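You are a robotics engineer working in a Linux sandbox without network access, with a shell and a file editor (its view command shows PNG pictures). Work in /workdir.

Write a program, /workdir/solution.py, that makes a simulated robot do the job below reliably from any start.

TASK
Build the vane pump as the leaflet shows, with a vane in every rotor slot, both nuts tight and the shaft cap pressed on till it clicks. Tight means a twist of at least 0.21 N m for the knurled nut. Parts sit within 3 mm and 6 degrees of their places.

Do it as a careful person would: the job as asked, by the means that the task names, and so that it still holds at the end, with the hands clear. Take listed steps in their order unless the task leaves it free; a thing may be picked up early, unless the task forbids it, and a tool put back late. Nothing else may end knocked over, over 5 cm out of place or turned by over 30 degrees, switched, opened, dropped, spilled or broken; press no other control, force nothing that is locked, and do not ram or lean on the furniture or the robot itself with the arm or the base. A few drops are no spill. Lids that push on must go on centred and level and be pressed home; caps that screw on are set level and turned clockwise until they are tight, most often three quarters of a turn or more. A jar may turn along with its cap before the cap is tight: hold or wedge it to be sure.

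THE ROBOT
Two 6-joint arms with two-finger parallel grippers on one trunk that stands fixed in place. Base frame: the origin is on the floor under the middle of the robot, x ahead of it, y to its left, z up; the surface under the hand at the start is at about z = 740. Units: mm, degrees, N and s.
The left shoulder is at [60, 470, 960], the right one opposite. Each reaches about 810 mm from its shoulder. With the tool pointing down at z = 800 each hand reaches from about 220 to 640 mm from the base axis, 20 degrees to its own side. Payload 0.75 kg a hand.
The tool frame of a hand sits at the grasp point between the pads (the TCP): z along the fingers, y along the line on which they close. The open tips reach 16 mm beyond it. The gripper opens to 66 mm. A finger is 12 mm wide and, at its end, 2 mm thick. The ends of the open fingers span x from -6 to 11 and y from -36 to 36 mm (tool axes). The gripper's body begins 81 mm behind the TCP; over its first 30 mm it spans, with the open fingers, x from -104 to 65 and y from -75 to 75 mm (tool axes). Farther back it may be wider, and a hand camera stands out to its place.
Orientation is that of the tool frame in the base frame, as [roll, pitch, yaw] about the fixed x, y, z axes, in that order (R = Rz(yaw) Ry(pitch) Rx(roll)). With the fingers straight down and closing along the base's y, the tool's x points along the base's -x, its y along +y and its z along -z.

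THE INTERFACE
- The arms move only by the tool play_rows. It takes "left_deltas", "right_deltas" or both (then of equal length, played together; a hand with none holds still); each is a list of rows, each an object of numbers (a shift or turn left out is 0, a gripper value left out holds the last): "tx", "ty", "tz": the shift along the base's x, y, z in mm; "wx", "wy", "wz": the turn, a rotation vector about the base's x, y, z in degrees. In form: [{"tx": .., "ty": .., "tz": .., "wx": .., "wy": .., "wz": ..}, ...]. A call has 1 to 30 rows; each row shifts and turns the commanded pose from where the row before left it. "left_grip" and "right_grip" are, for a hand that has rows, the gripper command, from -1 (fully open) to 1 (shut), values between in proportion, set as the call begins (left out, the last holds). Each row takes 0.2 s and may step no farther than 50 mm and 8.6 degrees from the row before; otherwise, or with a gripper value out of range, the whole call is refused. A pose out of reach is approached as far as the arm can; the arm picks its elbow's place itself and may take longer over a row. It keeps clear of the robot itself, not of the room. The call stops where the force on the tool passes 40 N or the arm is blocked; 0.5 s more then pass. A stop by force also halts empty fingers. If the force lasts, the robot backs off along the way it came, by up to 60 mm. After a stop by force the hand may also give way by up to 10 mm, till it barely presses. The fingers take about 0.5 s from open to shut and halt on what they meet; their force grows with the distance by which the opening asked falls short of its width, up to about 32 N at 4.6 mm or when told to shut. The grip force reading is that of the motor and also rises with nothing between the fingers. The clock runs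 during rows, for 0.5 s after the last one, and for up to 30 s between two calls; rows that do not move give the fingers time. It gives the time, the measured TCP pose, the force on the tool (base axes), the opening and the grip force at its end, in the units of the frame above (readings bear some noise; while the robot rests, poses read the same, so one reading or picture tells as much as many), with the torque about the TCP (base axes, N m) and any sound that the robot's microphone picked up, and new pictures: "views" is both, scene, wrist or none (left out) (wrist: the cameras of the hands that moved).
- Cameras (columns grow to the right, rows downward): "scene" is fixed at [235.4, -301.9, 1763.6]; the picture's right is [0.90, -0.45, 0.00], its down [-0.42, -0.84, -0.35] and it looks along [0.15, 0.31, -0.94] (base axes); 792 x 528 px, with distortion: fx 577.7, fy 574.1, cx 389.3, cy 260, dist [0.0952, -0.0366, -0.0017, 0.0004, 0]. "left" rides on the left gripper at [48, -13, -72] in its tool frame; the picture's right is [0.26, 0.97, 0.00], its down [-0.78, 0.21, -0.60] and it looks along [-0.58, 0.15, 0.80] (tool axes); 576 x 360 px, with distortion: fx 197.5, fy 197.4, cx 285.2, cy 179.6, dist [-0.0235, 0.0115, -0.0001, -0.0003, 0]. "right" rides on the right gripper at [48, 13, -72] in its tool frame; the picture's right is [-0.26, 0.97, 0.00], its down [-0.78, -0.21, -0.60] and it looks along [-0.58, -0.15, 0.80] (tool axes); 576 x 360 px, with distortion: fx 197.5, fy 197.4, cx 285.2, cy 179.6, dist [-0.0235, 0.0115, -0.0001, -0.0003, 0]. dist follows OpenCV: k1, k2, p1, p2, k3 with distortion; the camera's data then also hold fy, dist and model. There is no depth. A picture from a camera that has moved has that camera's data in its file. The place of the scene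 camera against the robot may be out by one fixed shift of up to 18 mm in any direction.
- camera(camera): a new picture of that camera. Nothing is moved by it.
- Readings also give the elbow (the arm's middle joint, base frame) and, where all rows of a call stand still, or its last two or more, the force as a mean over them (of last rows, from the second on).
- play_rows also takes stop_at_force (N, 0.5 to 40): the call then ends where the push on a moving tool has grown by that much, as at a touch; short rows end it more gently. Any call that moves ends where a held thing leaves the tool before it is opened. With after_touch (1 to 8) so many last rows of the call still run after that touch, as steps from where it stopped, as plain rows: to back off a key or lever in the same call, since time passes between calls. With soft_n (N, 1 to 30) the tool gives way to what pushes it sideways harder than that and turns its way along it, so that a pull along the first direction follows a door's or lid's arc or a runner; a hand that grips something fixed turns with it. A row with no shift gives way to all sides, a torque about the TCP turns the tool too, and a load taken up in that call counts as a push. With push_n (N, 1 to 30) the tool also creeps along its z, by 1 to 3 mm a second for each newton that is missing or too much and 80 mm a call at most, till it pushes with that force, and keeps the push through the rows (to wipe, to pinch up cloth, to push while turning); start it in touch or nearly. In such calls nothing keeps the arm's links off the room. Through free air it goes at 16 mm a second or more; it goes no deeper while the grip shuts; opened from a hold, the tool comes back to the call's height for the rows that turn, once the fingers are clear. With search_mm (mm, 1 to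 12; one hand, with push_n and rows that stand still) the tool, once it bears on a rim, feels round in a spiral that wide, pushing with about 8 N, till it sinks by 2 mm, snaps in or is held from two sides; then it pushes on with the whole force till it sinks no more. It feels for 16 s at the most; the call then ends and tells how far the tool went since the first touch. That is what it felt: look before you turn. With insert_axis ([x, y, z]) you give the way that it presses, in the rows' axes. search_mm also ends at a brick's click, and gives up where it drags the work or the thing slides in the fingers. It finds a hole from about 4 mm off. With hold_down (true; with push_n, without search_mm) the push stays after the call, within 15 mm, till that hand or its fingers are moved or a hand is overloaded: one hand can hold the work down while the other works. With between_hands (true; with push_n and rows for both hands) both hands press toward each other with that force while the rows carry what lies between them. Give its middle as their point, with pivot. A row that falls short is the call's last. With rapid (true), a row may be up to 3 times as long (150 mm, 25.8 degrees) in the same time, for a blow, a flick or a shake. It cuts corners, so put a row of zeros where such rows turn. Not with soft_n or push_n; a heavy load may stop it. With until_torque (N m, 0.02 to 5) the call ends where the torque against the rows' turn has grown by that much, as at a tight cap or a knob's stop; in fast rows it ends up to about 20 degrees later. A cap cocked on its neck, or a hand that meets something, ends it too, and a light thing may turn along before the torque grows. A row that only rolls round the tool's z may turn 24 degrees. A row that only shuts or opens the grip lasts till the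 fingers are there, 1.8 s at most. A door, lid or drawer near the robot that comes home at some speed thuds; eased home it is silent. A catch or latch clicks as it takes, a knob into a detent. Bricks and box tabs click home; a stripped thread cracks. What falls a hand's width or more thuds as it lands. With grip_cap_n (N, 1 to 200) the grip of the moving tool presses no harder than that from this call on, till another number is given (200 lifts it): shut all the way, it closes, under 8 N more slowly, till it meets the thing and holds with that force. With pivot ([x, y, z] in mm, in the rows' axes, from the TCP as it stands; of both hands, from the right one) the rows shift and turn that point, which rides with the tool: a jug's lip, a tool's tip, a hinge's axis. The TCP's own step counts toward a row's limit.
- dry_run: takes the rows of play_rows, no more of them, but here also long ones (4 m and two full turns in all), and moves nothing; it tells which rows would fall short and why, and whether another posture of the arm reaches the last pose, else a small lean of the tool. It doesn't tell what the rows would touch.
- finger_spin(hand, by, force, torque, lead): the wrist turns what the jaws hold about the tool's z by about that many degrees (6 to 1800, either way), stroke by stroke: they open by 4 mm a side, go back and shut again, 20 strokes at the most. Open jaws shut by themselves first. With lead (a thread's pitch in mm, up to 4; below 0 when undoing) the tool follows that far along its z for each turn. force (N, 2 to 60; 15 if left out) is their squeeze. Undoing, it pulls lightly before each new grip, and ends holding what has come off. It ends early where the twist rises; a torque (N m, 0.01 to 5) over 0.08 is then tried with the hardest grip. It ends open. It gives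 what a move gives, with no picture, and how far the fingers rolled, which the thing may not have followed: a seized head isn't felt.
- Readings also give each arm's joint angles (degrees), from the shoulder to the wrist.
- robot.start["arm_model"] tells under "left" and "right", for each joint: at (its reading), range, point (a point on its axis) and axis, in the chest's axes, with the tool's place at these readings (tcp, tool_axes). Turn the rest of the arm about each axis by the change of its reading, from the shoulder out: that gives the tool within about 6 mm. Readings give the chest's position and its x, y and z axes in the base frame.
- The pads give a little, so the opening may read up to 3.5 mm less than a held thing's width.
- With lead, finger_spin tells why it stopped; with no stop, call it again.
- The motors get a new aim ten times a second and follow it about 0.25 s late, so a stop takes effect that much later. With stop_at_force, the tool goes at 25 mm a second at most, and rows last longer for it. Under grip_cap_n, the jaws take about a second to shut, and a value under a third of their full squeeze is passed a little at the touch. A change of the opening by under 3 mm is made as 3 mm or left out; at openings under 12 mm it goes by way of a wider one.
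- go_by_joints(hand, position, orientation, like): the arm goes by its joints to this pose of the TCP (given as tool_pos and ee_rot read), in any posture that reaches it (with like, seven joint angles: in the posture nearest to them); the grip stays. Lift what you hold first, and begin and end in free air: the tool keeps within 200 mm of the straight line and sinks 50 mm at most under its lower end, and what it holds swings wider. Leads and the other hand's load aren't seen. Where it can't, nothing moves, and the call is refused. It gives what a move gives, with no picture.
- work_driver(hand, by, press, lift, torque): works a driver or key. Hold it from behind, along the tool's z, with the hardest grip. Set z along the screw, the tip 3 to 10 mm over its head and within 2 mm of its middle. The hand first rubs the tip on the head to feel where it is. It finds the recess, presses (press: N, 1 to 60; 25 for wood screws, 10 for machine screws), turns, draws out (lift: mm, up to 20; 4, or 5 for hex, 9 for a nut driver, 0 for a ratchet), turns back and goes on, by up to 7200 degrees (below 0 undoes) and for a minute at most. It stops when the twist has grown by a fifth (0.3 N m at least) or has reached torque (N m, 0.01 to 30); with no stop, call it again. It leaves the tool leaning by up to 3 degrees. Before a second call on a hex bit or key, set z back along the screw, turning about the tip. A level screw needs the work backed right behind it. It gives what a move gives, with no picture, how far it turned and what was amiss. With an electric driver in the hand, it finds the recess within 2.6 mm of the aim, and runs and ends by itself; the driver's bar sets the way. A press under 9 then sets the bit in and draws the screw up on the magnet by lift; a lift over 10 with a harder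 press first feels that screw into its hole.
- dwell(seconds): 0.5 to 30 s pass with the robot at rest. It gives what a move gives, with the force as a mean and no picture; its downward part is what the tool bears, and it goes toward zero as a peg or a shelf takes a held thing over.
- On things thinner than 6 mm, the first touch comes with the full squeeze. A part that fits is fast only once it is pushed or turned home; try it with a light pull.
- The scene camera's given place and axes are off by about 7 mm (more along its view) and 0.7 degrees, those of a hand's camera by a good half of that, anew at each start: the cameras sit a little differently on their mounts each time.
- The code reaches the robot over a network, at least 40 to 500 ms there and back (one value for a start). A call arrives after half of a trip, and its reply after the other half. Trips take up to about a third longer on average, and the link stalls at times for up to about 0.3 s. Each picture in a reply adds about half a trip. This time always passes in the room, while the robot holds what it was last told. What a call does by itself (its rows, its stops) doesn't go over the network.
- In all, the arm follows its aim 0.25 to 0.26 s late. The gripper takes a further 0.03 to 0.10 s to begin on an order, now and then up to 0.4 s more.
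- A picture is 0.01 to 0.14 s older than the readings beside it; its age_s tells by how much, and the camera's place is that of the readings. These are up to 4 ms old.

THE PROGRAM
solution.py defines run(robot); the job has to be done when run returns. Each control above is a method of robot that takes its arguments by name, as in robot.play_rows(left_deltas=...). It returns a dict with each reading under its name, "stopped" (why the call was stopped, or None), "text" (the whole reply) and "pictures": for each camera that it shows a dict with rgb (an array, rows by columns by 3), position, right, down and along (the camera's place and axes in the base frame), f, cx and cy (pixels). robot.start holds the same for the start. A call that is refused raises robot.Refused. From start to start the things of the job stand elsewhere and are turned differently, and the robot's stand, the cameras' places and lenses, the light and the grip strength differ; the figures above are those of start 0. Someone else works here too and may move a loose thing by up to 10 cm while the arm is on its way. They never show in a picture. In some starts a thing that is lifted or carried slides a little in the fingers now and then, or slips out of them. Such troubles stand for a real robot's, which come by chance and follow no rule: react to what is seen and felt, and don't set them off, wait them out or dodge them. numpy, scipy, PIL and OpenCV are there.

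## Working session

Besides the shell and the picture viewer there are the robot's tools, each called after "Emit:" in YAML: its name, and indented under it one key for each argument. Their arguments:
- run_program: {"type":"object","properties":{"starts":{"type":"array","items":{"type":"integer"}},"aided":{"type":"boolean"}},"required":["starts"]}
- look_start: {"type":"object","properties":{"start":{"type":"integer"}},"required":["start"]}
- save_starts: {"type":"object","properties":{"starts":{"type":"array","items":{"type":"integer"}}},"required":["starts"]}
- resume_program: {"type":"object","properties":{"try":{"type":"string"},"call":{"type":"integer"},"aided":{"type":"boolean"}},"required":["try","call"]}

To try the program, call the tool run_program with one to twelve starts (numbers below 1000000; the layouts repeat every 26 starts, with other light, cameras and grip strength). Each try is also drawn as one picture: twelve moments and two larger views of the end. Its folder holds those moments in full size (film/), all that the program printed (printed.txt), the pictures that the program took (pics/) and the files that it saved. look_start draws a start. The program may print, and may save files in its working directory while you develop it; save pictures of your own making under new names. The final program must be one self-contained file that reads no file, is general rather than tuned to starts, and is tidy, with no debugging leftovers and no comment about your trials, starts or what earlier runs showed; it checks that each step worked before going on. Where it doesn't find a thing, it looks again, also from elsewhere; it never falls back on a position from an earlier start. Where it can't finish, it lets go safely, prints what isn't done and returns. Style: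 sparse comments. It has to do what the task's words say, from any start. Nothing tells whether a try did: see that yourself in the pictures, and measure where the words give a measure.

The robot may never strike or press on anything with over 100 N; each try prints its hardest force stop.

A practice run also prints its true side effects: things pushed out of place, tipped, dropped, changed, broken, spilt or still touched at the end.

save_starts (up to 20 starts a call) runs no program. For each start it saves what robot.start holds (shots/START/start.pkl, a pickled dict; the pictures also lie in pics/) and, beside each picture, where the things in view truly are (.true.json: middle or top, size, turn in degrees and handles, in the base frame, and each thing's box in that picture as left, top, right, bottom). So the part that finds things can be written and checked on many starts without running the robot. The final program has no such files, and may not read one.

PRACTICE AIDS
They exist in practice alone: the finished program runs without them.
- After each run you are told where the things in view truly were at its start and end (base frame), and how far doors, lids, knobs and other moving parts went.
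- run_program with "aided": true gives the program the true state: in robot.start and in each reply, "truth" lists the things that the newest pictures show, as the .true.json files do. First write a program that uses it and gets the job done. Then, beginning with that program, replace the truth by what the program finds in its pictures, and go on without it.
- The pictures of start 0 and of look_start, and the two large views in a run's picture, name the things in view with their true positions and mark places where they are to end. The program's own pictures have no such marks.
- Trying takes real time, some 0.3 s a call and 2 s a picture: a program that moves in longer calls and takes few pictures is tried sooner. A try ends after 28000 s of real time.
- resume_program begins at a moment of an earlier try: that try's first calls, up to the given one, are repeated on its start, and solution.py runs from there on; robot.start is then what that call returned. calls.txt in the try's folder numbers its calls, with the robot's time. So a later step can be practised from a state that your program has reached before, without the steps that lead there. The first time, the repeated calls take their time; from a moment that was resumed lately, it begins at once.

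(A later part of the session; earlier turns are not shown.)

```bash
cd /workdir; cat src/c_parts.py; cat /tmp/w/v3.py
```

```text
# ---------------------------------------------------------------- the things of the job

STUDS = ((35, 13), (-35, -13))
DOWELS = ((-35, 13), (35, -13))
STUD_TOP = 61.0
BODY_TOP = TABLE + 62
OPEN = 66.0
UPRIGHT = np.eye(4)


class Hold:
    """A way to take a thing that lies in a rest: across width, at x along it, with the fingertips down to height.

    A spare hold only serves to move the thing to a handier place."""

    def __init__(self, width, height, azimuths=(0,), curved=False, x=0.0, tilts=(-40, 65), roll=0, price=0.0,
                 spare=False, rest=UPRIGHT):
        self.width, self.height, self.azimuths, self.curved = width, height, np.array(azimuths), curved
        self.x, self.tilts, self.roll, self.price, self.spare, self.rest = x, tilts, roll, price, spare, rest
        self.wide = min(width + (12 if x else 18), OPEN)
        self.loose = min(width + (7 if curved or width > 20 else 4.5), OPEN)

    def suits(self, pose):
        return abs(tilt_of(pose) - tilt_of(self.rest)) < 45


class Kind:
    """A kind of thing. Its frame stands at the middle of its foot; spots are points of its colour.

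    It looks the same turned by period (0: round). Its rests are the ways it can lie, upright first."""

    def __init__(self, name, shape, colour, spots, period, weight=0.0, *holds):
        self.name, self.shape, self.colour, self.period = name, shape, colour, period
        self.spots, self.weight, self.holds = np.array(spots, float), weight, holds
        self.rests = list({rest.tobytes(): rest for rest in [UPRIGHT] + [hold.rest for hold in holds]}.values())
        self.low, self.high = shape.skin.min(0), shape.skin.max(0)
        self.height = self.high[2]
        self.middle = (self.low + self.high) / 2
        self.radius = norm(self.high - self.middle)
        self.slant = max(3, 100 / self.radius)
        self.edge_colour = colour if colour == 'brown' else None

    def attitude(self, pose):
        """Which of its own directions is up at a pose, with those that look alike taken as one."""
        x, y, z = pose[2, :3]
        return np.array([abs(x), abs(y), z]) if self.period == 180 else np.array([np.hypot(x, y), 0, z])

    def level(self, pose, height):
        """The nearest pose in which it rests on level ground at a height."""
        rest = min(self.rests, key=lambda r: norm(self.attitude(r) - self.attitude(pose)))
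        return flat(*xf(pose, self.middle)[:2], height, heading(pose[:3, :3] @ rest[0, :3])) @ rest

    def depth(self, hold):
        """How far the fingertips reach down past the top."""
        return xf(hold.rest, self.shape.skin)[:, 2].max() - hold.height


def grid(xs, ys, zs):
    return list(itertools.product(xs, ys, zs))


def plate(height, bevel, bore=None, ports=False):
    s = Shape().block(48, 29, 15.5, 0, height, bevel=bevel)
    for z in (0, height):
        for stud, dowel in zip(STUDS, DOWELS):
            s.arc(stud, 4.4, z).arc(dowel, 3.2, z)
        if bore:
            s.arc((0, 0), bore[0], z, r2=bore[1])
        for x, y, _ in grid((-15, 15), (-8.8, 8.8), [0] * ports):
            s.arc((x, y), 2.2, z)
    return s


def body():
    s = Shape().block(48, 29, 15.5, -10.5, 0, edges='ts', bevel=0.2).block(47, 28, 15, -47, -10.5, edges='')
    s.block(87.3, 57.2, 4.5, -62, -47, edges='t').block(71, 25, 10, -47, -38, edges='').arc((0, 0), 7.1, 0)
    for stud, dowel, side in zip(STUDS, DOWELS, (1, -1)):
        s.rod(3.8, 0, STUD_TOP - 1.5, stud, 's').rod(2.75, STUD_TOP - 1.5, STUD_TOP, stud, 't').arc(dowel, 3.05, 0)
        s.block(11, 5, 0, -35, -13, (19 * side, -34), edges='')
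        s.path([(19.1 * side + 9.5 * np.cos(a), -39.7, 9.5 * np.sin(a) - 24.1) for a in np.arange(0, 361, 15) * DEG])
        s.path([(x * side, -29.1, z) for x, z in zip((10.8, 27.1, 27.1, 10.8, 10.8), (-2.8, -2.8, -10.4, -10.4, -2.8))])
    return s


def rotor():
    s = Shape().rod(21.5, 0, 22, edges='s', bevel=0.3)
    for k in range(6):
        M = flat(yaw=60 * k)
        s.arc((0, 0), 21.2, 21.7, 60 * k + 8, 60 * k + 52).arc((0, 0), 21.2, 0.3, 60 * k + 7, 60 * k + 53)
        s.path(xf(M, [(21, 2.5, 21.7), (9.5, 2.5, 21.7), (9.5, -2.5, 21.7), (21, -2.5, 21.7)]))
        s.path(xf(M, [(6.4, 3.6, 21.7), (6.4, -3.6, 21.7)]))
        for side in (2.3, -2.3):
            s.path(xf(M, [(21.4, side, 1), (21.4, side, 21)]))
    return s


def shaft():
    s = Shape().rod(5.1, 0, 13, edges='bs').rod(7, 13, 30, bevel=0.3).rod(6.7, 30, 52, edges='s')
    return s.rod(5.8, 52, 94, edges='ts', bevel=0.5)


def board():
    s = Shape().block(124, 98, 0, 0, 10)
    for x in (-89, -41, 41, 89):
        s.block(4, 90, 0, 10, 18, (x, 0), edges='t')
    return s


def tray():
    s = Shape().block(110, 64.3, 5.5, 0, 26, (0, -0.7), bevel=0.3)
    return s.arc((-90, 39), 4, 26).arc((-50, 39), 4, 26).arc((0, 39), 8, 26)


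def leaflet():
    corners = [(x, y, z) for x, z in ((0, 0), (149, 257)) for y in (-210, 210)]
    s = Shape().path([corners[k] for k in (0, 1, 3, 2, 0)]).hull(corners + [(200, -210, 0), (200, 210, 0)])
    s.skin = np.vstack([s.skin, s.P[::4]])
    return s


def stand():
    """The robot's own stand, which the hands have to keep clear of."""
    s = Shape().block(190, 650, 0, TABLE, 850, (-8, 0), edges='')
    s.skin = np.array(grid([182], range(-650, 651, 15), [850]), float)
    return s.rod(70, TABLE, 1010, (60, 470), '').rod(70, TABLE, 1010, (60, -470), '')


def round_holds(width, height):
    return [Hold(width, height, curved=True, roll=roll, price=abs(roll) / 12, spare=bool(roll))
            for roll in (0, 8, -8, 15, -15)]


def lying(length, radius, yaw=0):
    """The rest of a thing that lies with its top toward x and its axis at the height radius."""
    return frame((-length / 2, 0, radius), ry(90) @ rz(yaw))


def side_hold(width, height, x, *rest, **more):
    return Hold(width, height, (0, 180), x=x, rest=lying(*rest), **more)


def tumbled_holds(width, x, length):
    return (side_hold(width, width / 2 - 6.5, x, length, width / 2, curved=True, spare=True),
            Hold(width, 2, curved=True, spare=True, rest=frame(UP * length, rx(180))))


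def plate_holds(low, height, boss=0.0):
    """Across the width of a plate that lies upright, stands on an end or lies upside down; last, off its middle."""
    upturned = frame(UP * height, ry(180))
    return (Hold(58, low), side_hold(58, 41.4, low + 6.6 - height / 2, height, 48, spare=True),
            Hold(58, low + boss, spare=True, rest=upturned),
            Hold(58, low, (0, 180), x=22, price=1.8, spare=True),
            Hold(58, low + boss, (0, 180), x=22, price=1.8, spare=True, rest=upturned))


def plate_spots(z):
    return grid((-40, -24, 0, 24, 40), (-22, 22), [z]) + grid((-42, -28, 28, 42), [0], [z])


BASE = Kind('pump body', body(), 'dark',
            grid((-75, -40, 0, 40, 75), (-51, 49), [-47]) + grid((-80, 80), (-30, 0, 30), [-47]), 180)
TRAY = Kind('tray', tray(), 'blue', grid(range(-100, 101, 40), (-56, -20, 10, 56), [26]), 360)
BOARD = Kind('board', board(), 'wood', grid((-114, -65, -15, 15, 65, 114), (-92, -50, 0, 50, 92), [10]), 180)
LEAFLET = Kind('leaflet', leaflet(), 'paper',
               [(0.58 * z, y, z) for z in (8, 60, 120, 180) for y in range(-195, 196, 65)], 360)
PIN = Kind('dowel pin', Shape().rod(3, 0, 56, bevel=0.35), 'metal', grid([0], [0], range(4, 56, 6)), 0, 0.1,
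           Hold(6, 45, curved=True), side_hold(6, 0.4, 15, 56, 3, curved=True))
SHAFT = Kind('shaft', shaft(), 'metal', grid([0], [0], range(5, 94, 7)), 60, 0.8,
             Hold(11.6, 70, range(0, 60, 10), True), side_hold(11.6, 1, 15, 94, 7, curved=True))
ROTOR = Kind('rotor', rotor(), 'metal', [rz(30 + 60 * k) @ (15, 0, 22) for k in range(6)], 60, 2.2,
             Hold(43, 10, (-10, 0, 10), True), tumbled_holds(43, 2, 22)[0])
VANE = Kind('vane', Shape().block(5.8, 2.1, 0, 0, 22, bevel=0.25), 'brown', grid((-3, 3), [0], (4, 11, 18)), 180, 0.0,
            Hold(4.2, 14), Hold(4.2, 16, (0, 180), x=4, price=0.4), Hold(11.6, 15, (90,), price=0.3),
            side_hold(11.6, 0.4, 4, 22, 2.1, 90, spare=True), side_hold(4.2, 2, 4, 22, 5.8, spare=True),
            Hold(22, 0.4, (90, -90), price=1, spare=True, rest=lying(22, 2.1, 90)))
BRONZE = Kind('bronze plate', plate(8, 0.3, (7.5, 7.5), True), 'bronze', plate_spots(8), 180, 3.4, *plate_holds(1, 8))
RING = Kind('cam ring', plate(22, 0.3, (25.7, 22.6)), 'iron', grid((-42, -30, 30, 42), (-21, 0, 21), [22]), 180, 5.2,
            *plate_holds(8, 22), Hold(24, 12, (90, -90), x=36, tilts=(-25, 35), price=1.5, spare=True))
STEEL = Kind('steel plate', plate(8, 0.3, (6.5, 6.5), True), 'grey', plate_spots(8), 180, 3.1, *plate_holds(1, 8))
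COVER = Kind('cover', plate(13, 0.6).rod(14.3, 13, 18.5, bevel=0.3).arc((0, 0), 5.9, 18.5), 'pale',
             plate_spots(13), 180, 2.0, *plate_holds(2.5, 18.5, 5.5),
             Hold(28.6, 13, range(0, 180, 20), True, tilts=(-30, 40), price=1.0, spare=True))
NUT = Kind('nut', Shape().rod(14, 10, 22, bevel=0.6).rod(8.7, 0, 10, edges='bs').arc((0, 0), 4.1, 22), 'brass',
           grid((-8, 8), (-8, 8), [17]) + [(0, 0, 12)], 0, 0.5, *round_holds(28, 11.5), *tumbled_holds(28, 5, 22))
CAP = Kind('cap', Shape().rod(9, 0, 16, bevel=0.6).arc((0, 0), 5.9, 0), 'red', grid((-4, 4), (-4, 4), [10]), 0, 0.0,
           *round_holds(18, 5), *tumbled_holds(18, 1, 16))
RING.rests.append(frame((0, 11, 29), rx(90)))
COVER.rests.append(frame((0, 9, 29), rx(90)))
HOLDERS, PLATES, SLENDER = (BASE, TRAY, BOARD), (BRONZE, RING, STEEL, COVER), (PIN, SHAFT)
SMALL = (PIN, SHAFT, ROTOR, VANE, NUT, CAP)

TRAY_PLACES = ([(PIN, flat(x, 39, 10)) for x in (-90, -50)] + [(SHAFT, flat(0, 39, 4)), (ROTOR, flat(70, 33, 26))]
               + [(VANE, flat(x, -43, 19, 90)) for x in range(-90, 91, 36)])
BOARD_PLACES = [(BRONZE, flat(65, -52, 18)), (STEEL, flat(65, 52, 18))]

# Colours as middle and spread of log(red / green), log(blue / green) and log(green).
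TABLE_TINT, TABLE_SHADE = (-0.29, -0.23), 4.9
COLOURS = {
    'blue': ((-0.42, 0.58, 4.4), (0.3, 0.25, 1.0)),
    'wood': ((0.3, -0.52, 4.8), (0.14, 0.25, 0.7)),
    'bronze': ((0.4, -0.8, 4.7), (0.17, 0.33, 0.8)),
    'brown': ((0.5, -0.4, 4.0), (0.24, 0.4, 0.9)),
    'brass': ((0.12, -0.9, 4.9), (0.14, 0.32, 0.8)),
    'red': ((1.1, -0.1, 4.1), (0.42, 0.25, 0.9)),
    'dark': ((0.0, 0.02, 3.5), (0.16, 0.16, 0.6)),
    'iron': ((-0.02, 0.02, 3.9), (0.16, 0.16, 0.7)),
    'grey': ((0.0, 0.02, 4.7), (0.12, 0.15, 0.55)),
    'pale': ((0.0, -0.03, 5.2), (0.1, 0.14, 0.45)),
    'paper': ((0.02, -0.08, 5.3), (0.1, 0.13, 0.4)),
    'metal': ((-0.05, -0.03, 4.8), (0.16, 0.16, 0.8)),
}

# ---------------------------------------------------------------- the hand, in its tool frame

PINCH = np.array([3.1, 0.0, 12.0])
CAMERA = {'right': frame((48.3, 12.8, -72.3), Rotation.from_matrix(
    [[-0.2561, -0.7757, -0.5768], [0.9667, -0.2056, -0.1527], [0, -0.5967, 0.8025]]).as_matrix())}
CAMERA['left'] = np.diag([1, -1, 1, 1]) @ CAMERA['right'] @ np.diag([-1, 1, 1, 1])


@functools.lru_cache(None)
def hand_shape(opening):
    s = Shape()
    for side in (1, -1):
        def finger(points):
            return (np.array(points, float) + (0, opening / 2, 0)) * (1, side, 1)
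        s.path(finger([(8.6, 3.3, 14.0), (17.7, 23.4, -32.0)])).path(finger([(-2.6, 0.2, 13.9), (-25.7, 6.7, -50.2)]))
        s.path(finger([(7.2, -0.05, 16.3), (-0.8, -0.05, 16.3)]))
        waist = grid((19.4, -22.3), (5.7, 27.2), [-40.5])
        tip = grid((8.1, -1.8), (0, 2.1), [16.3])
        s.hull(finger(np.vstack(np.linspace(tip, waist, 17))))
        knuckle = ((29, -44), (36, -56), (35, -72), (20, -84), (-32, -65), (-28, -84))
        s.hull(finger(waist + [(x, y, z) for x, z in knuckle for y in (6, 32)]))
    s.hull(grid((-34, 27), (-77, 77), (-79, -130))).hull(grid((30, 68), (-25, 25), (-70, -102)))
    return s.hull(grid((-109, -30), (-30, 30), (-80, -160))).hull(grid((-40, 40), (-40, 40), (-130, -230)))


exec(open('/tmp/w/z.py').read())
log=lambda *a:print(*a)
Cell.look=_look;Cell.fit_view=_fit
R='runs/055_start1039/pics/'
def pic(f):
    n={'l':'left','r':'right'}[f[-1]];b=R+'%03d_%s'%(int(f[:-1]),n)
    return n,{**json.load(open(b+'.json')),'rgb':cv2.imread(b+'.png')[:,:,::-1]}
c=reload('054_start233',8)[0]
for f in ('000l','000r'): n,p=pic(f);c.gains[n]=exposure(p)
for t in (*c.pins,c.bronze,c.shaft,c.rotor,c.ring): t.put(c.base,c.seats[t].M,[.2]*5+[.7])
def show(f,op=22):
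    n,p=pic(f);a=c.arms[n];T=View(p).pose@inv(CAMERA[n]);a.hand.read(inverse(n,T),op);c.snap=lambda *x:{a:p};return a
for a in c.arms.values(): a.hand.unlearn()
c.rotor.doubt((.1,.1,0,0,0,8))
for f in ('394r','397r','402r','404r','394r','397r'):
    a=show(f);a.hand.loosen();c.look([a],c.base);print(f,'%.2f %.2f %.2f'%(c.base.score,c.ring.score,c.rotor.score),'yaw %.1f'%c.rotor_yaw())
v=c.vanes[0];base=state.__wrapped__ if hasattr(state,'__wrapped__') else None
def looks_round(point,d,*focus):
    for f in ('402r','404r'):
        a=show(f);c.look([a],*focus);yield a
c.looks_round=looks_round
for k in (1,2,3):
    seat=c.slot(k);v.put(c.rotor,raised(seat.M,18),IN_PLACE);c.begun[v]=seat
    print('slot',k,S(seat.pose()[:3,3],0));r=c.found_in(v,seat)
    print(r,v.known and (S(seat.offset(v)),'%.2f'%v.score))
    if r:
        for f in ('402r','404r','397r','394r','406r'):
            a=show(f);c.look([a],v);print('  ',f,S(seat.offset(v)),'%.2f'%v.score)
        places=c.places(v,seat);p=c.plan(v,seat,places)
        print('  plan',p.cost,p.arm and (p.arm.name,p.hold.width,p.hold.x,p.seat.lean,p.seat.end,tilt_of(v.pose()@p.grip)),'layover',c.layover(v,UPRIGHT,seat,places)[0])
        a=show('404r');c.look([a],v);cv2.imwrite('my/a.png',zoom(c,a,[v,c.rotor])[:,:,::-1])
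    v.known=False

print('all slots, leans')
for k in range(6):
    seat=c.slot(k);places=c.places(c.vanes[0],seat);v.put(c.rotor,raised(seat.M,18),IN_PLACE);row=[]
    for M,sg in c.stuck_poses(v,seat)[-5:]:
        v.put(c.rotor,M,sg);d=c.plan(v,seat,places).cost
        row.append('%.1f/%.1f'%(d,c.layover(v,UPRIGHT,seat,places)[0] if d>EASY else 0))
    print(k,row,flush=True)
```

```bash
cd /workdir; sed -n 286,360p src/j_hands.py; cat src/h_plan.py; cat /tmp/w/z.py; cat my/build.sh; ls my /tmp/w | head -150 | tr '\n' ' '
```

```text
    def lay_handy(self, thing, seat, places, anyway=False):
        """Moves a thing to a free spot of the table if one grip will not take it to its seat."""
        kind, slender = thing.kind, thing.kind in SLENDER
        if not thing.known or (self.plan(thing, seat, places).cost > EASY and thing.root() is thing
                               and not self.borne_out(thing)):
            self.locate(thing)
        if kind in PLATES and abs(thing.pose()[2, 1]) > 0.8:
            self.topple(thing)
        if kind in PLATES and abs(thing.pose()[2, 2]) > 0.6 and thing.root() is thing:
            if (cost := self.least_pick(thing, thing.pose())) > (3 if thing.fell else 7):
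                self.drag(thing, cost)
        for relaid in range(2):
            cost = np.inf if anyway else self.plan(thing, seat, places).cost
            detour, spot = (np.inf, None) if slender or cost <= EASY else self.layover(thing, UPRIGHT, seat, places)
            log('direct %.1f detour %.1f' % (cost, detour))
            if relaid or tilt_of(thing.pose()) < 45 or min(cost, detour) < 7:
                break
            upright = {(arm, hold): np.where(above_ground(kind, hold, UPRIGHT), 0, np.inf)[None]
                       for arm in self.arms.values() for hold in kind.holds}
            price, side = self.layover(thing, kind.rests[1], seat, places if slender else upright)
            log('relay %.1f' % price)
            if not side or price > min(cost, detour) + 3:
                break
            self.set_down(*self.pick(thing, side))
        if detour + (1.0 if kind is VANE else 0.6) < cost:
            self.set_down(*self.pick(thing, spot))

    def fetch(self, thing, seat):
        places = self.places(thing, seat)
        self.lay_handy(thing, seat, places)
        return self.pick(thing, seat, places)

    def watch(self, worker, target, poses):
        """Brings the other hand's camera to where it sees target from another side than the worker's does."""
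        arm = self.other(worker)
        views = np.r_[arm.pose()[None], viewpoints(arm.name, target, (135, 175, 230), (12, 25, 40, 55))]
        eyes = views[:, :3, 3] + views[:, :3, :3] @ CAMERA[arm.name][:3, 3]
        rays = (eyes - target) / norm(eyes - target, axis=1)[:, None]
        own = xf(poses[0], CAMERA[worker.name][:3, 3]) - target
        q = inverse(arm.name, views)
        cost = (strain(q) + 1.5 * (rays[:, :2] @ own[:2] / norm(own[:2])) ** 2 + norm(eyes - target, axis=1) / 150
                + 0.8 * (rays[:, 2] - 0.45) ** 2 + np.nan_to_num(np.abs(q - arm.hand.joints())).max(1) / 500)
        C = xf(inv(arm.hand.camera.pose()), target)
        cost[0] += -0.25 if abs(C[0]) < 0.7 * C[2] and -0.6 * C[2] < C[1] < 0.15 * C[2] else np.inf
        busy = sum((arm_body(worker, pose) for pose in poses), self.room())
        screens = hand_body(worker.hand.opening, None, poses[0], 1.5).solids + self.room().solids
        fingers, lens = hand_body(arm.hand.opening, grow=3).solids[:4], CAMERA[arm.name][:3, 3]
        r = min(worker.load.kind.high[0], 20) if worker.load else 10
        marks = target + np.array(grid((-r, r), (-r, r), (3, 10, 18)))
        order = np.argsort(cost)[:min((cost < np.inf).sum(), 260)]
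        if len(order):
            cost[order] += 2 * crowding(hand_body(arm.hand.opening).clearance(views[order], busy), 8, 25)
        for i in order:
            cost[i] += 3 * (hidden(screens, eyes[i], marks) | hidden(fingers, lens, xf(inv(views[i]), marks))).mean()
        for i in sorted(order, key=lambda i: cost[i])[:4]:
            if cost[i] < np.inf and (i == 0 or self.go(arm, views[i])):
                return [worker, arm]
        self.make_room(worker, poses)
        return [worker]

    def above(self, arm, seat, height):
        """Tool pose that has the load at a height above its seat."""
        return seat.pose(height) @ inv(arm.load.M)

    def aim_at(self, seat, height, eyes):
        arm = eyes[0]
        for _ in range(3):
            off = seat.offset(arm.load)
            if norm(off[:2]) < 0.7 and norm(off[3:]) < 0.43 * arm.load.kind.slant and abs(off[2] - height) < 2:
                break
            arm.trim(self.above(arm, seat, height), arm.load.M[:3, 3], 0.7, 2, 2)
            self.see_load(eyes, seat.parent)

    def line_up(self, arm, seat, later=()):
# ---------------------------------------------------------------- clearance, ways and grips

FAR = 30.0
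SWEEP, TILTS = np.arange(0, 360, 10), np.arange(-40, 66, 5)


class Body:
    """Solids and skin points of several shapes in one frame."""

    def __init__(self, placed=(), grow=0.0):
        self.solids = [s.at(M, grow) for shape, M in placed for s in shape.solids]
        self.skin = np.vstack([np.zeros((0, 3))] + [xf(M, shape.skin) for shape, M in placed])
        self.grow = np.full(len(self.skin), grow)

    def __add__(self, other):
        both = Body()
        both.solids, both.skin = self.solids + other.solids, np.vstack([self.skin, other.skin])
        both.grow = np.r_[self.grow, other.grow]
        return both

    def clearance(self, poses, room):
        """How near this body comes to the table or to room, at each pose; FAR at the most."""
        R, p = poses[:, :3, :3], poses[:, :3, 3]
        skin = self.skin @ R.transpose(0, 2, 1) + p[:, None]
        gap = np.minimum(skin[..., 2].min(1) - TABLE, FAR)
        low, high = skin.min((0, 1)) - FAR - 15, skin.max((0, 1)) + FAR + 15
        keep = ((room.skin > low) & (room.skin < high)).all(1)
        points, grow = room.skin[keep], room.grow[keep]
        for s in self.solids:
            i, j = np.nonzero(cdist(R @ s.centre + p, points) < s.radius + FAR)
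            np.minimum.at(gap, i, s.distance(np.einsum('nk,nkj->nj', points[j] - p[i], R[i])) - grow[j])
        flat_skin = skin.reshape(-1, 3)
        for s in room.solids:
            if norm(np.clip(s.centre, low, high) - s.centre) < s.radius:
                i = np.flatnonzero(cdist(flat_skin, s.centre[None])[:, 0] < s.radius + FAR)
                np.minimum.at(gap, i // len(self.skin), s.distance(flat_skin[i]))
        return gap


STAND = Body([(stand(), np.eye(4))])


def hand_body(opening, load=None, at=np.eye(4), grow=0.0):
    return Body([(hand_shape(round(opening)), at)] + ([(load.kind.shape, at @ load.M)] if load else []), grow)


def arm_body(arm, pose=None):
    """A hand with its load and forearm, and a margin, as something for the other hand to keep clear of."""
    pose = arm.pose() if pose is None else pose
    _, _, points = chain(arm.name, np.nan_to_num(inverse(arm.name, pose)))
    forearm = Shape().hull([p + c for p in points[2:4] for c in grid(*[(-36, 36)] * 3)])
    return hand_body(arm.hand.opening, arm.load, pose, 12) + Body([(forearm, np.eye(4))], 12)


def crowding(gap, least, ample):
    return np.where(gap < least, np.inf, np.maximum(1 - (gap - least) / (ample - least), 0) ** 2)


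def pinches(azimuths, height):
    """Tool poses, by azimuth and tilt, that pinch the z axis with the fingertips down to height."""
    poses = np.array([[tool((0, 0, 0), a, t) for t in TILTS] for a in azimuths])
    lowest = (poses[..., 2, :3] @ np.array([(8.1, 0, 16.3), (-1.8, 0, 16.3)]).T).min(-1)
    poses[..., :3, 3] = -poses[..., :3, :3] @ PINCH
    poses[..., 2, 3] = height - lowest
    return poses


@functools.lru_cache(None)
def grip_poses(kind, hold):
    """A hold as tool poses in the thing's frame, by like side, azimuth on that side and tilt."""
    centre = UP * (hold.height + 5)
    poses = frame(centre + (hold.x, 0, 0), rx(hold.roll)) @ frame(-centre) @ pinches(hold.azimuths, hold.height)
    return np.array([flat(yaw=side) @ inv(hold.rest) @ poses for side in range(0, 360, kind.period or 10)])


def above_ground(kind, hold, rest):
    """Which grips of a hold keep the hand off the table while the thing lies on it in a rest."""
    grips = flat(z=TABLE + 1.5) @ rest @ grip_poses(kind, hold)
    return (hand_body(hold.width).clearance(grips.reshape(-1, 4, 4), Body()) > 0.5).reshape(grips.shape[:-2])


def skews(kind, hold):
    """Small turns by which the open fingers may stand askew to a plate, which they then square up: price, turn."""
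    angles = grid((0, 5, -5), (0, 8, -8), [0]) if kind in PLATES and not hold.spare else [(0, 0, 0)]
    return [(abs(roll) / 10 + abs(yaw) / 20, frame(kind.middle, rz(yaw) @ rx(roll)) @ frame(-kind.middle))
            for roll, yaw, _ in angles]


def pose_costs(hand, poses, rise, weight=0.0, room=None, first=None, then=None):
    """How awkward it is to come down by rise to each tool pose, with the fingers at one opening and then at another."""
    shape, poses = poses.shape[:-2], poses.reshape(-1, 4, 4)
    above, near = (poses + frame(shift) - np.eye(4) for shift in (rise, 1.5 * UP))
    q, q_above = inverse(hand, poses), inverse(hand, above)
    cost = np.maximum(strain(q), strain(q_above)) + 0.4 * (poses[:, 2, 2] + 1)
    cost += 0.1 * (np.nan_to_num(q[:, 5]) / 90) ** 2 + np.where(np.abs(q - q_above).max(1) < 60, 0, np.inf)
    cost += np.interp(burden(hand, poses, weight), (900, 1050, 1150), (0, 0.9, 3.5))
    if room is not None:
        for opening, at, least, ample, price in ((first, near, -0.5, 4, 3), (then, near, -2.5, 3, 1),
                                                 (first, above, 1, 10, 0.7)):
            i = np.flatnonzero(cost < np.inf)
            if len(i):
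                cost[i] += price * crowding(hand_body(opening).clearance(at[i], room), least, ample)
    return cost.reshape(shape)


def joint_path(corners, pace=1.0):
    path = []
    for a, b in zip(corners, corners[1:]):
        n = int(np.max(np.abs(b - a) / JOINT_PACE / pace)) + 1
        path += [a + (b - a) * (k + 1) / n for k in range(n)]
    return path


def safest(arm, ways, room):
    """The first way, given by corners, that is clear and within the shoulder's strength; else nearly so, or None."""
    body, best = hand_body(max(arm.hand.opening, arm.asked), arm.load), (-5.0, None)
    for corners in ways:
        path = np.array([corners[0]] + joint_path(corners, 0.4))
        poses = np.array([forward(arm.name, q) for q in path])
        went, gap = np.r_[0, np.cumsum(norm(np.diff(poses[:, :3, 3], axis=0), axis=1))], body.clearance(poses, room)
        need = np.minimum(np.minimum(gap[0] + 0.2 * went, gap[-1] + 0.2 * (went[-1] - went)) - 1, 20)
        hoist = -np.diff(path[:, 1]).clip(None, 0) @ (burden(arm.name, poses[1:], arm.weight) > STALL)
        spare = min(((gap - need) / (1 + need.clip(0) / 15)).min(), 1 - 3 * hoist)
        if spare > 0:
            return corners
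        best = max(best, (spare, corners), key=lambda c: c[0])
    return best[1]


def find_way(arm, goal, room):
    """Corners, in joint angles, of a clear way to goal; None if there is none."""
    a, b = arm.hand.joints(), inverse(arm.name, goal)
    if np.isnan(b).any():
        return None

    def lifted(q, height, back=0):
        pose = forward(arm.name, q)
        inward = (shoulder(arm.name) - pose[:3, 3]) * (1, 1, 0)
        for more in (0, 15, 40):
            up = inverse(arm.name, shifted(pose, UP * height + inward / norm(inward) * (back + more)))
            if strain(up) < np.inf and np.abs(up - q).max() < 70:
                return up
        return q - (0, height / 10, 0, 0, 0, 0)

    home = inverse(arm.name, home_pose(arm.name))
    ways, lifts = [[a, b]], [(25, 0), (55, 0), (40, 50), (90, 0), (90, 60), (140, 20), (60, 120), (160, 100)]
    for lift in lifts:
        up_a, up_b = lifted(a, *lift), lifted(b, *lift)
        ways += [[a, up_a, b], [a, up_b, b], [a, up_a, up_b, b]]
    for height in (30, 70, 130):
        ways += [[a, lifted(a, height), home, lifted(b, height), b]]
    if max(arm.burden(a), arm.burden(b)) > HEAVY:
        ways += [[a, lifted(a, *lift), lifted(b, height, 130), b]
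                 for lift in lifts + [(0, 60), (110, 160)] for height in (20, 60)]
    return safest(arm, sorted(ways, key=lambda w: len(arm.paced(joint_path(w)))), room)


def tuck(arm, room):
    """Corners of a way that eases the shoulder without it: the elbow lifts the load, and the wrist swings it inward."""
    q, ways = arm.hand.joints(), []
    for height, aside, yaw in grid((0, 35, 65, 90), (0, 8, -8, 16, -16, 24, -24),
                                   (50, -50, 90, -90, 130, -130, 165, -165)):
        up, aside = by_elbow(arm.name, raised(arm.pose(), height), q[1]), np.r_[aside, np.zeros(5)]
        pose = forward(arm.name, up + aside)
        wrist = frame(xf(pose, (0, 0, -WRIST)))
        poses = np.array([wrist @ flat(yaw=yaw * k / 4) @ inv(wrist) @ pose for k in range(5)])
        swing = np.vstack([inverse(arm.name, poses), by_elbow(arm.name, raised(poses[-1], -height), q[1])])
        for first, rest in itertools.product([up, q + aside / 2, q + aside][:1 + 2 * aside.any()], (swing[:-1], swing)):
            way = np.vstack([q, first, rest])
            if ((strain(way[1:]) < np.inf).all() and np.abs(np.diff(way, axis=0)).max() < 70
                    and arm.burden(way[-1]) < arm.burden(q) - 20):
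                ways.append(list(way))
    return safest(arm, sorted(ways, key=lambda w: max(arm.burden(w[-1]), HEAVY - 30) + len(joint_path(w))), room)


def home_pose(hand):
    return tool((300, 400 * SIDES[hand], 1000), -15 * SIDES[hand], -5)


def parks(hand):
    side = SIDES[hand]
    return [tool((230, 640 * side, 1020), 42 * side, -10), home_pose(hand),
            tool((250, 170 * side, 1060), -55 * side, -5)]


def shadow(hand, pose, eye, points):
    """Which points an arm at a tool pose hides from eye."""
    joints = np.vstack([chain(hand, inverse(hand, pose))[2][1:4], pose[:3, 3]])
    links = np.vstack(np.linspace(joints[:-1], joints[1:], 8)) - eye
    along = links @ ((points - eye) / norm(points - eye, axis=1)[:, None]).T
    return ((along > 0) & ((links ** 2).sum(1)[:, None] - along ** 2 < 80 ** 2)).any(0)


def viewpoints(hand, target, distances, elevations, aims=(6, 14, 22)):
    """Tool poses from which the hand's camera has target clear of its fingers."""
    poses = []
    for azimuth, elevation, aim, distance in itertools.product(range(0, 360, 15), elevations, aims, distances):
        pose = tool((0, 0, 0), azimuth, 90 - elevation - aim)
        eye = target - rz(azimuth) @ ry(elevation) @ (distance, 0, 0)
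        poses.append(shifted(pose, eye - xf(pose, CAMERA[hand][:3, 3])))
    return np.array(poses)


exec(open('/workdir/my/dev.py').read())
exec(open('/workdir/my/hooks.py').read())
class Refused(Exception): pass
def reload(run,n):
    st,pics,T,focus=pickle.load(open(f'/workdir/runs/{run}/st/{n:03d}.pkl','rb'));c=loads(st);P={}
    for h,(p,q,o) in pics.items():
        P[c.arms[h]]={**p,'rgb':cv2.imdecode(p['rgb'],1)};c.arms[h].hand.read(q,o)
    if not hasattr(c,'gains'): c.gains=dict(scene=1,left=1,right=1)
    c.snap=lambda *a:P
    return c,list(P),[c.world.things[i] for i in focus],T
def redo(run,n):
    c,arms,focus,T=reload(run,n);_look(c,arms,*focus);return c,arms
def zoom(c,a,things,size=640,**k):
    v=c.views[a];S_=c.world.sights(v,a.hand.camera,things)
    return overlay(v,[si.project(c.world.relative(a.hand.camera,t)[0])[0] for t,si in S_.items()],size=size,dot=4,gamma=.65,**k)
#!/bin/bash
# build.sh [experiment file]: dev build with hooks; no argument: the clean program
cd /workdir
if [ -z "$1" ]; then cat src/*.py | grep -v '^ *log(' > solution.py; else cat src/*.py my/hooks.py "$1" > solution.py; fi
python -c "import ast;ast.parse(open('/workdir/solution.py').read())"
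/tmp/w: a.txt alike.py an1.py an2.py an3.py an4.py an5.py b.png b.txt bench_b1_0.pkl bench_b1_1.pkl bench_base_0.pkl bench_base_1.pkl bench_new_0.pkl bench_new_1.pkl bench_old_0.pkl bench_old_1.pkl body.pkl bri.py bs.py cal.py cal2.py cr.py d1.py d2.py d3.py dry2.py dry3.py e1.py e2.py e3.py e4.py e5.py e6.py e7.py e8.py ed.py fi.py fi2.py flip.py g1.py g2.py h1.txt h2.txt heavy.py heavy2.py j.txt jumps.py leaf.py leaf0.txt leaf1.txt log.txt ly.py mc.py mc1.pkl mc1.txt mc2.pkl mc2.txt mc_b.py mv.py mv0.py mv2.py mvs.py nw.py o0 o1 o1.txt o2 o2.txt p1.png pin.py pk.py pk2.py pl.py pol.py pol2.py pv.py pv2.py q.py q1.py q2.py q3.py q4.py q5.py q6.py r1019.py r1019b.py rel.py s1016.py s1016b.py s158.py s21.py s21b.py s21c.py sc.py scenes.pkl slide.py sol_049.py sol_053.py sol_055.py src_045 src_046 src_049 src_051 src_053 src_055 src_ctx3 src_ctx5 src_ctx6 src_ctx7 src_ctx8 t.py t1.py t2.py t3.py t4.py t5.py t6.py t7.py t8.py tr.py v1.py v2.py v3.py v4.py vm.pkl wid.py z.py z1.py z2.py z3.py z4.py z5.py  my: NOTES.md __pycache__ a.png arm0.py basepos.py bases.pkl baseviews.pkl baseviews2.pkl bench.py bench.sh bshow.py bsum.py build.sh crop.py 
```

```bash
cd /workdir; sed -n 375,425p runs/055_start1039/calls.txt | cut -c1-200; cat src/i_cell.py
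```

```text
375 817.6 s play_rows
376 818.7 s play_rows
377 825.1 s play_rows
378 826.2 s go_by_joints
379 827.3 s play_rows
380 834.7 s play_rows
381 835.8 s play_rows
382 846.8 s play_rows
383 847.9 s play_rows
384 850.1 s play_rows
385 851.2 s play_rows
386 855.8 s play_rows
387 856.9 s play_rows
388 862.8 s play_rows
389 864.0 s play_rows
390 870.2 s play_rows
391 871.3 s play_rows
392 879.4 s play_rows
393 880.5 s play_rows
394 883.3 s play_rows
395 884.4 s play_rows
396 887.0 s play_rows
397 888.1 s play_rows
398 893.5 s play_rows
399 894.6 s play_rows
400 901.8 s play_rows
401 902.9 s play_rows
402 908.8 s play_rows
403 909.9 s play_rows
404 912.1 s play_rows
405 913.2 s play_rows
406 917.1 s play_rows
407 918.1 s play_rows
408 923.1 s play_rows
409 924.3 s play_rows
410 929.8 s play_rows
411 931.0 s play_rows
412 937.2 s play_rows
413 938.3 s play_rows
414 942.5 s play_rows
415 946.3 s play_rows
# ---------------------------------------------------------------- the robot in its room

TABLE_AREA, LEAFLET_AREA = (225, 790, -600, 640), (560, 900, -350, 350)
LEANS = {**dict.fromkeys(PLATES, (9, 9)), **dict.fromkeys((NUT, CAP, ROTOR), (2, 3))}
FIRM, TUMBLED = (0.3, 0.15), (4, 10)
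LOOKOUTS = np.array(grid((350, 560), range(-450, 500, 225), [TABLE + 10]))
LEVELS = (0, 10, 15, 18, 26)
FINGER_TONES = (62, 110)
IN_PLACE = (0.2, 0.2, 0.05, 0.3, 0.3, 0.5)


def area_round(point, reach):
    return max(point[0] - reach, TABLE_AREA[0]), point[0] + reach, point[1] - reach, point[1] + reach


class Cell:
    def __init__(self, robot):
        self.robot, self.world = robot, World()
        self.arms = {name: Arm(self, name) for name in SIDES}
        self.clicked = False
        self.take(robot.start)
        self.base, self.tray, self.board, self.leaflet, self.ring, self.cover, self.cap, *self.nuts = (
            Thing(self.world, kind) for kind in (BASE, TRAY, BOARD, LEAFLET, RING, COVER, CAP, NUT, NUT))
        *self.pins, self.shaft, self.rotor = (Thing(self.world, kind) for kind, _ in TRAY_PLACES[:4])
        self.vanes = [Thing(self.world, VANE) for _ in range(6)]
        self.bronze, self.steel = (Thing(self.world, kind) for kind, _ in BOARD_PLACES)
        self.views, self.gains = {}, {name: exposure(picture) for name, picture in robot.start['pictures'].items()}

    def take(self, reply):
        for arm in self.arms.values():
            arm.take(reply)
        heard = ' '.join(line for line in reply.get('text', '').split('\n') if line.startswith('heard'))
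        self.clicked |= 'snap' in heard or 'click' in heard
        return reply

    def other(self, arm):
        return self.arms['left' if arm.name == 'right' else 'right']

    def room(self, *without):
        without += tuple(arm.load for arm in self.arms.values())
        return STAND + Body([(t.kind.shape, t.pose()) for t in self.world.known() if t not in without])

    def snap(self, *arms):
        reply = self.take(self.robot.play_rows(views='wrist', **{arm.name + '_deltas': [{}] for arm in arms}))
        return {arm: reply['pictures'].get(arm.name) or self.robot.camera(camera=arm.name)['pictures'][arm.name]
                for arm in arms}

    def look(self, arms, *focus, jolt=1.0):
        """Takes pictures with the hands' cameras and fits the things in focus, the loads and what lies near."""
        for t in self.world.things:
            t.score = t.size = 0.0
        loads = [arm.load for arm in self.arms.values() if arm.load]
        for load in loads:
            load.doubt(pinch_doubt(load.M, 0.2 * jolt, 0.6 * jolt))
        for arm, picture in self.snap(*arms).items():
            self.views[arm] = View(picture, self.gains[arm.name])
        for arm in arms:
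            self.fit_view(arm, [t.root() for t in focus], loads)

    def fit_view(self, arm, focus, loads):
        view, camera = self.views[arm], arm.hand.camera
        rays = {t: camera.pose()[:3, 3] - t.middle() for t in self.world.known()
                if t.root() is t and t is not self.leaflet and t not in focus + loads}
        near = [t for t, ray in rays.items() if norm(ray) < min(180 + t.kind.radius, 2.2 * ray[2])]
        for lead in sorted(dict.fromkeys(focus + loads), key=lambda t: t.parent is not arm.hand):
            if lead in loads:
                self.world.observe(view, camera, [lead], 0.36 if lead.size < 10 else 0.45,
                                   lambda: lead.doubt(pinch_doubt(lead.M, 3, 7, lead.parent.opening)),
                                   possible=functools.partial(self.may_hold, lead))
            else:
                wideners = [arm.hand.loosen] + [arm.hand.unlearn] * (lead is self.base)
                self.world.observe(view, camera, self.world.group(lead), 0.4, *wideners)
        for lead in near:
            self.world.observe(view, camera, self.world.group(lead), 0.62)

    def may_hold(self, load, pose):
        """Whether a load may have slid to a pose: it is still between the pads, and its own hand's picture agrees."""
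        hand, kind = load.parent, load.kind
        shots = [(self.views[self.arms[hand.name]], inv(hand.camera.pose()), self.world.solids_but(hand.camera, kind))]
        new, old = (fit_shots(kind, M, shots, (0.7, 1))[1] for M in (pose, load.pose()))
        pinch = xf(inv(pose) @ hand.pose(), PINCH)
        log('   slid?', S(local_delta(load.pose(), pose)), '%.2f %.2f' % (new, old), '%.1f' % min(s.distance(pinch) for s in kind.shape.solids))
        return new > old - 0.1 and min(s.distance(pinch) for s in kind.shape.solids) < 5

    def go(self, arm, goal):
        """Takes a hand to goal by a clear way, if there is one."""
        other = arm_body(self.other(arm))
        free = hand_body(max(arm.hand.opening, arm.asked), arm.load).clearance(goal[None], other)[0] > 2
        if free and arm.burden(arm.hand.joints()) > HEAVY + 10 and (corners := tuck(arm, self.room() + other)):
            arm.follow(joint_path(corners))
        corners = find_way(arm, goal, self.room() + other) if free else None
        if corners is None:
            return False
        if arm.follow(joint_path(corners))['stopped']:
            raise Trouble(f'the {arm.name} hand was stopped on its way')
        if norm(delta(arm.pose(), goal)[:3]) > 4:
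            arm.settle(arm.aim)
        return norm(delta(arm.pose(), goal)[:3]) < 30

    def go_home(self, arm):
        return self.go(arm, home_pose(arm.name))

    def get_to(self, arm, goal):
        """Takes a hand to goal, sending the other one home if it is in the way."""
        if self.go(arm, goal):
            return True
        other = self.other(arm)
        return (self.go_home(other) or self.go_home(arm) and self.go_home(other)) and self.go(arm, goal)

    def travel(self, arm, goal):
        if not self.get_to(arm, goal):
            raise Trouble(f'the {arm.name} hand finds no clear way')

    def make_room(self, arm, poses):
        other = self.other(arm)
        if hand_body(OPEN, arm.load).clearance(np.array(poses), arm_body(other)).min() < 2:
            self.go_home(other)

    def calibrate(self, arm):
        """Fits a hand's camera to its fingers at two openings, against another background if need be."""
        done = 0
        for pose in (home_pose(arm.name), moved(home_pose(arm.name), (60, 0, -40, 0, 15, 0))):
            arm.jump(pose)
            for opening in (OPEN, 22, 44, 56, 32):
                if done < 2:
                    arm.grip(opening, 4)
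                    view = View(self.snap(arm)[arm], self.gains[arm.name], FINGER_TONES)
                    done += self.world.calibrate(view, arm.hand)
            arm.grip(OPEN)
            if done:
                return
        raise Trouble(f'the {arm.name} camera does not show its fingers')

    def ground(self, points):
        """The height of what lies uppermost at points of the table."""
        heights = TABLE + np.arange(125)
        columns = (points * (1, 1, 0))[:, None] + np.outer(heights, UP)
        inside = np.any([s.distance(columns) < 0.1 for s in self.room().solids if s.radius > 32], 0)
        return np.where(inside, heights, TABLE).max(-1)

    def sightings(self, view, camera, thing, area, lean, anyhow=False):
        """Where a view may show a thing that stands on the table, or that lies anyhow on anything."""
        kind, thing.known = thing.kind, False
        twins = [t.middle() for t in self.world.known() if t.kind is kind and t.parent is not self.rotor
                 or kind in (RING, COVER) and t.parent is self.board]
        margin = 25 if kind.colour == 'metal' else 45 * (kind in PLATES and thing.fell)

        def likely(pose):
            middle = xf(pose, kind.middle)
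            if any(norm((middle - twin)[:2]) < kind.high[0] + 6 for twin in twins):
                return False
            x, y, _ = xf(inv(self.leaflet.pose()), middle)
            if kind.holds and self.leaflet.known and abs(y) < 212 and x > -margin:
                return False
            if len(levels) == 1:
                return True
            under = self.ground(xf(pose, kind.spots)) - xf(pose, kind.shape.skin)[:, 2].min()
            return under.min() < 4 and under.max() > -4

        levels = [BODY_TOP if kind is BASE else TABLE + 7 if kind in PLATES else TABLE]
        if anyhow and (kind in SMALL or kind in PLATES and thing.fell):
            levels = [*(TABLE + np.array(LEVELS)), *self.ground(self.base.pose()[None, :3, 3])]
        rests = [flat(z=z) @ rest for z in levels for rest in (kind.rests if thing.fell else kind.rests[:1])]
        return self.world.find(view, camera, kind, rests, area, lean, likely)

    def seek(self, view, camera, thing, area=TABLE_AREA, least=0.5, anyhow=False):
        """Looks for a thing in a view, and enters it."""
        kind, lean = thing.kind, LEANS.get(thing.kind, FIRM)
        found = self.sightings(view, camera, thing, area, lean, anyhow)
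        if not found or found[0][0] < least:
            return False
        score, pose, level = found[0]
        if kind in HOLDERS and yaw_of(pose) > 0:
            pose, level = pose @ flat(yaw=180), level @ flat(yaw=180)
        self.world.enter(view, camera, thing, (score, pose, level), lean)
        contents = {TRAY: zip(self.pins + [self.shaft, self.rotor] + self.vanes, TRAY_PLACES),
                    BOARD: zip((self.bronze, self.steel), BOARD_PLACES)}
        for part, (_, M) in contents.get(kind, ()):
            if not part.seen:
                part.put(thing, M, IN_PLACE)
        return True

    def inspect(self, arm, target, distance, apart=None):
        """Brings a hand's camera to look down on target, from another side than apart; False if it has no such view."""
        views, room = viewpoints(arm.name, target, (distance, distance + 40), (50, 65, 80), (14,)), self.room()
        q, eyes = inverse(arm.name, views), views[:, :3, 3] + views[:, :3, :3] @ CAMERA[arm.name][:3, 3]
        cost = strain(q) + np.nan_to_num(np.abs(q - arm.hand.joints())).max(1) / 100 + 0.6 * views[:, 2, 2]
        if apart is not None:
            alike = (eyes - target) @ (apart - target) / norm(eyes - target, axis=1) / norm(apart - target)
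            cost += 8 * np.maximum(alike - 0.6, 0)
        order = np.argsort(cost)[:min((cost < np.inf).sum(), 50)]
        if len(order):
            screens = [s for s in room.solids if s.distance(target) > 0]
            marks = target + np.array(grid((-7, 0, 7), (-7, 0, 7), [1]))
            cost[order] += 2 * crowding(hand_body(OPEN, arm.load).clearance(views[order], room), 20, FAR)
            cost[order] += [3 * hidden(screens, eyes[i], marks).mean() for i in order]
        return any(cost[i] < np.inf and self.get_to(arm, views[i]) for i in sorted(order, key=lambda i: cost[i])[:3])

    def nearest(self, point):
        return self.arms['left' if point[1] > 0 else 'right']

    def look_at(self, point, distance, *focus, apart=None):
        """Looks down on a point with the nearer hand that can, and returns that hand."""
        distance += 0 if self.base.known and self.tray.known else 70
        for arm in self.nearest(point), self.other(self.nearest(point)):
            if not arm.load and self.inspect(arm, point, distance, apart):
                self.look([arm], *focus)
                return arm
        return None

    def looks_round(self, point, distance, *focus):
        """Looks at a point from one side and then from another; yields the hand that has looked."""
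        eye = None
        for _ in range(2):
            if arm := self.look_at(point, distance, *focus, apart=eye):
                eye = arm.hand.camera.pose()[:3, 3]
                yield arm

    def seek_near(self, arm, thing, point, reach, least):
        return self.seek(self.views[arm], arm.hand.camera, thing, area_round(point, reach), least, True)

    def identify(self, arm, thing):
        """Whether a loose plate is the one it is taken for; if the latest picture has another, that is entered."""
        alike = [t for t in (self.ring, self.steel, self.cover) if t.root() is not self.base]
        if thing not in alike or thing.parent:
            return True
        camera, pose = arm.hand.camera, thing.pose()
        shots = [(self.views[arm], inv(camera.pose()), self.world.solids_but(camera, BOARD, RING, STEEL, COVER))]
        fits = {t: fit_shots(t.kind, pose @ flat(z=thing.kind.spots[0, 2] - t.kind.spots[0, 2]), shots) for t in alike}
        other = max(alike, key=lambda t: fits[t][1])
        log('   identify', *['%s %.2f' % (nm(t), fits[t][1]) for t in alike])
        if fits[other][1] < max(fits[thing][1] + 0.1, 0.65):
            return True
        if not other.known or norm(other.middle() - thing.middle()) > 25:
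            other.put(None, fits[other][2], np.zeros(6))
            other.unsettle(3, 5, 5, 3)
        thing.known = thing.seen = False
        return False

    def borne_out(self, thing):
        """Looks at a thing from near, and forgets it if it is neither there nor close by."""
        point = thing.middle()
        thing.unsettle(3, 0, 0, 0)
        arm = self.look_at(point, 150 if thing.kind.holds else 230, thing)
        thing.known = bool(arm) and (thing.score > 0.48 or self.seek_near(arm, thing, point, 70, 0.58))
        return thing.known and self.identify(arm, thing)

    def overviews(self):
        """Pictures from the scene camera, with the arms parked so that each shows what the ones before hid."""
        eye, points = self.world.scene.pose()[:3, 3], np.array(grid(range(260, 700, 30), range(-500, 530, 30), [TABLE]))
        for _ in range(3):
            if len(points):
                for name, arm in self.arms.items():
                    self.go(arm, min(parks(name), key=lambda pose: shadow(name, pose, eye, points).sum()))
                points = points[np.any([shadow(name, arm.pose(), eye, points) for name, arm in self.arms.items()], 0)]
                yield View(self.robot.camera(camera='scene')['pictures']['scene'], self.gains['scene'])

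    def is_stack_top(self, kind, pose):
        """Whether what looks like a plate at a pose is the top of the pump itself, which has the same outline."""
        top = np.median(self.ground(xf(pose, kind.spots)))
        return kind in PLATES and top > max(xf(pose, kind.middle)[2] - 1, BODY_TOP - 10)

    def pinpoint(self, thing, point):
        """Looks at a point from two sides, and enters a fallen thing in the pose that both pictures bear out best."""
        kind, shots, guesses, room = thing.kind, [], [], self.room()
        for way, arm in zip((1, -1), self.looks_round(point, 140)):
            view, camera = self.views[arm], arm.hand.camera
            shots.append((view, inv(camera.pose()), self.world.solids_but(camera, BOARD)))
            found = self.sightings(view, camera, thing, area_round(point, 45), TUMBLED, True)
            guesses += [(pose, way) for _, pose, _ in found[:7]]
        body = Body([(kind.shape, np.eye(4))])
        fits = [fit_shots(kind, pose, shots[::way], spread) for pose, way in guesses for spread in ((9, 14), (3, 3))]
        log('   fits', *['%.0f/%.2f/t%.0f/%.0f' % (f[0], f[1], tilt_of(f[2]), body.clearance(f[2][None], room)[0]) for f in sorted(fits, key=lambda f: -f[0])[:5]])
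        sunk = -12 if kind in PLATES else -5
        fits = [f for f in fits if f[1] > 0.5 and sunk < body.clearance(f[2][None], room)[0] < 7
                and not self.is_stack_top(kind, f[2])]
        if not fits:
            return False
        pose = max(fits, key=lambda f: f[0])[2]
        self.enter_fallen(thing, face_up(kind, pose, shots) if kind in PLATES else pose)
        self.world.observe(view, camera, [thing], 0.45)
        return self.identify(arm, thing)

    def enter_fallen(self, thing, pose):
        """Enters a thing at a pose, level on its ground if it is nearly so; of like ends the handier is its top."""
        kind, point = thing.kind, xf(pose, thing.kind.middle)
        if kind in (PIN, VANE, ROTOR) and pose[:3, 2] @ (shoulder(self.nearest(point).name) - point + 1000 * UP) < 0:
            pose = pose @ frame(kind.height * UP, ry(180))
        if kind.period != 180 and abs(pose[2, 2]) < 0.7:
            pose = pose @ flat(yaw=heading(-pose[2, :2]))
        level = kind.level(pose, self.ground(xf(pose, kind.spots)).max())
        rise, sunk = xf(level, kind.middle)[2] - point[2], TABLE - xf(pose, kind.shape.skin)[:, 2].min()
        rests = norm(kind.attitude(level) - kind.attitude(pose)) < 0.15 and -4.5 < rise < 4.5 + max(sunk, 0)
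        thing.put(None, level if rests else raised(pose, max(sunk, 0)), np.zeros(6))
        thing.unsettle(*((3, 0.5, 0.7, 3) if rests else (3, 2, 3, 3)))

    def follow_up(self, view, camera, thing, area, least, tried):
        """Looks for a thing in a view and then from near; tried lists the places that proved wrong."""
        if not thing.fell or not thing.kind.holds:
            return self.seek(view, camera, thing, area, least, True) and self.borne_out(thing)
        most = len(tried) + 3
        for score, pose, _ in self.sightings(view, camera, thing, area, TUMBLED, True):
            point = xf(pose, thing.kind.middle)
            if score > least - 0.13 and len(tried) < most and all(norm(point - p) > 22 for p in tried):
                tried.append(point)
                log('   try', S(point, 0), '%.2f' % score)
                if self.pinpoint(thing, point):
                    return True
        return False

    def seek_about(self, thing, point, distance, tried, apart=None):
        arm = self.look_at(point, distance, apart=apart)
        return arm and self.follow_up(self.views[arm], arm.hand.camera, thing, area_round(point, 160), 0.45, tried)

    def comb(self, things):
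        """Looks over the table with the hands' cameras for those of some upright things that are missing."""
        for point in LOOKOUTS:
            missing = [t for t in things if not t.known]
            if missing and (arm := self.look_at(point, 210)):
                for thing in [t for t in missing if self.seek_near(arm, t, point, 160, 0.5 if t.kind.holds else 0.42)]:
                    self.borne_out(thing)
        return all(thing.known for thing in things)

    def locate(self, thing):
        """Finds a thing anew: round about where it was, then from the scene camera, then all over the table."""
        holder, last, tried = thing.parent, [thing.middle()] if thing.seen else [], []
        if thing.known and holder in (self.tray, self.board):
            self.look_at(last[0], 220, holder)
            if holder.score < 0.4:
                self.locate(holder)
                self.look_at(thing.middle(), 180, thing)
            if thing.score > 0.48:
                return
        thing.known = False
        for point in last:
            point, camera = point * (1, 1, 0) + UP * (TABLE + 20), self.nearest(point).hand.camera
            if (self.seek_about(thing, point, 200, tried)
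                    or self.seek_about(thing, point, 250, tried, camera.pose()[:3, 3])):
                return
        if any(self.follow_up(view, self.world.scene, thing, TABLE_AREA, 0.4, tried) for view in self.overviews()):
            return
        if not holder and not thing.fell and self.comb([thing]):
            return
        thing.fell = True
        for point in sorted(LOOKOUTS, key=lambda p: norm(p - last[0]) if last else 0):
            if self.seek_about(thing, point, 210, tried):
                return
        raise Lost(f'the {thing.kind.name} is nowhere to be seen')

    def oversee(self, things):
        """Enters what the scene camera shows of some things."""
        for view in self.overviews():
            for thing in things:
                if not thing.known:
                    area = LEAFLET_AREA if thing is self.leaflet else TABLE_AREA
                    self.seek(view, self.world.scene, thing, area, 0.55 if thing.kind in LEANS else 0.4)
            if all(thing.known for thing in things):
                return

    def survey(self):
        self.world.scene.put(None, View(self.robot.start['pictures']['scene']).pose, (16, 16, 20, 0.7, 0.7, 0.7))
        for arm in self.arms.values():
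            self.calibrate(arm)
        holders, loose = (self.tray, self.base, self.board), (self.cover, self.ring, self.cap, *self.nuts)
        self.oversee((self.leaflet, *holders))
        for thing in holders[::-1]:
            if thing.known:
                self.look_at(thing.middle(), 230, thing)
            if not thing.known or thing.score < 0.4:
                self.locate(thing)
        self.oversee(loose)
        for plate in (self.cover, self.ring):
            if plate.known:
                self.borne_out(plate)
        self.comb(loose)
        arm = self.other(self.nearest(self.base.middle()))
        if self.inspect(arm, self.base.middle(), 200):
            self.look([arm], self.base)
```

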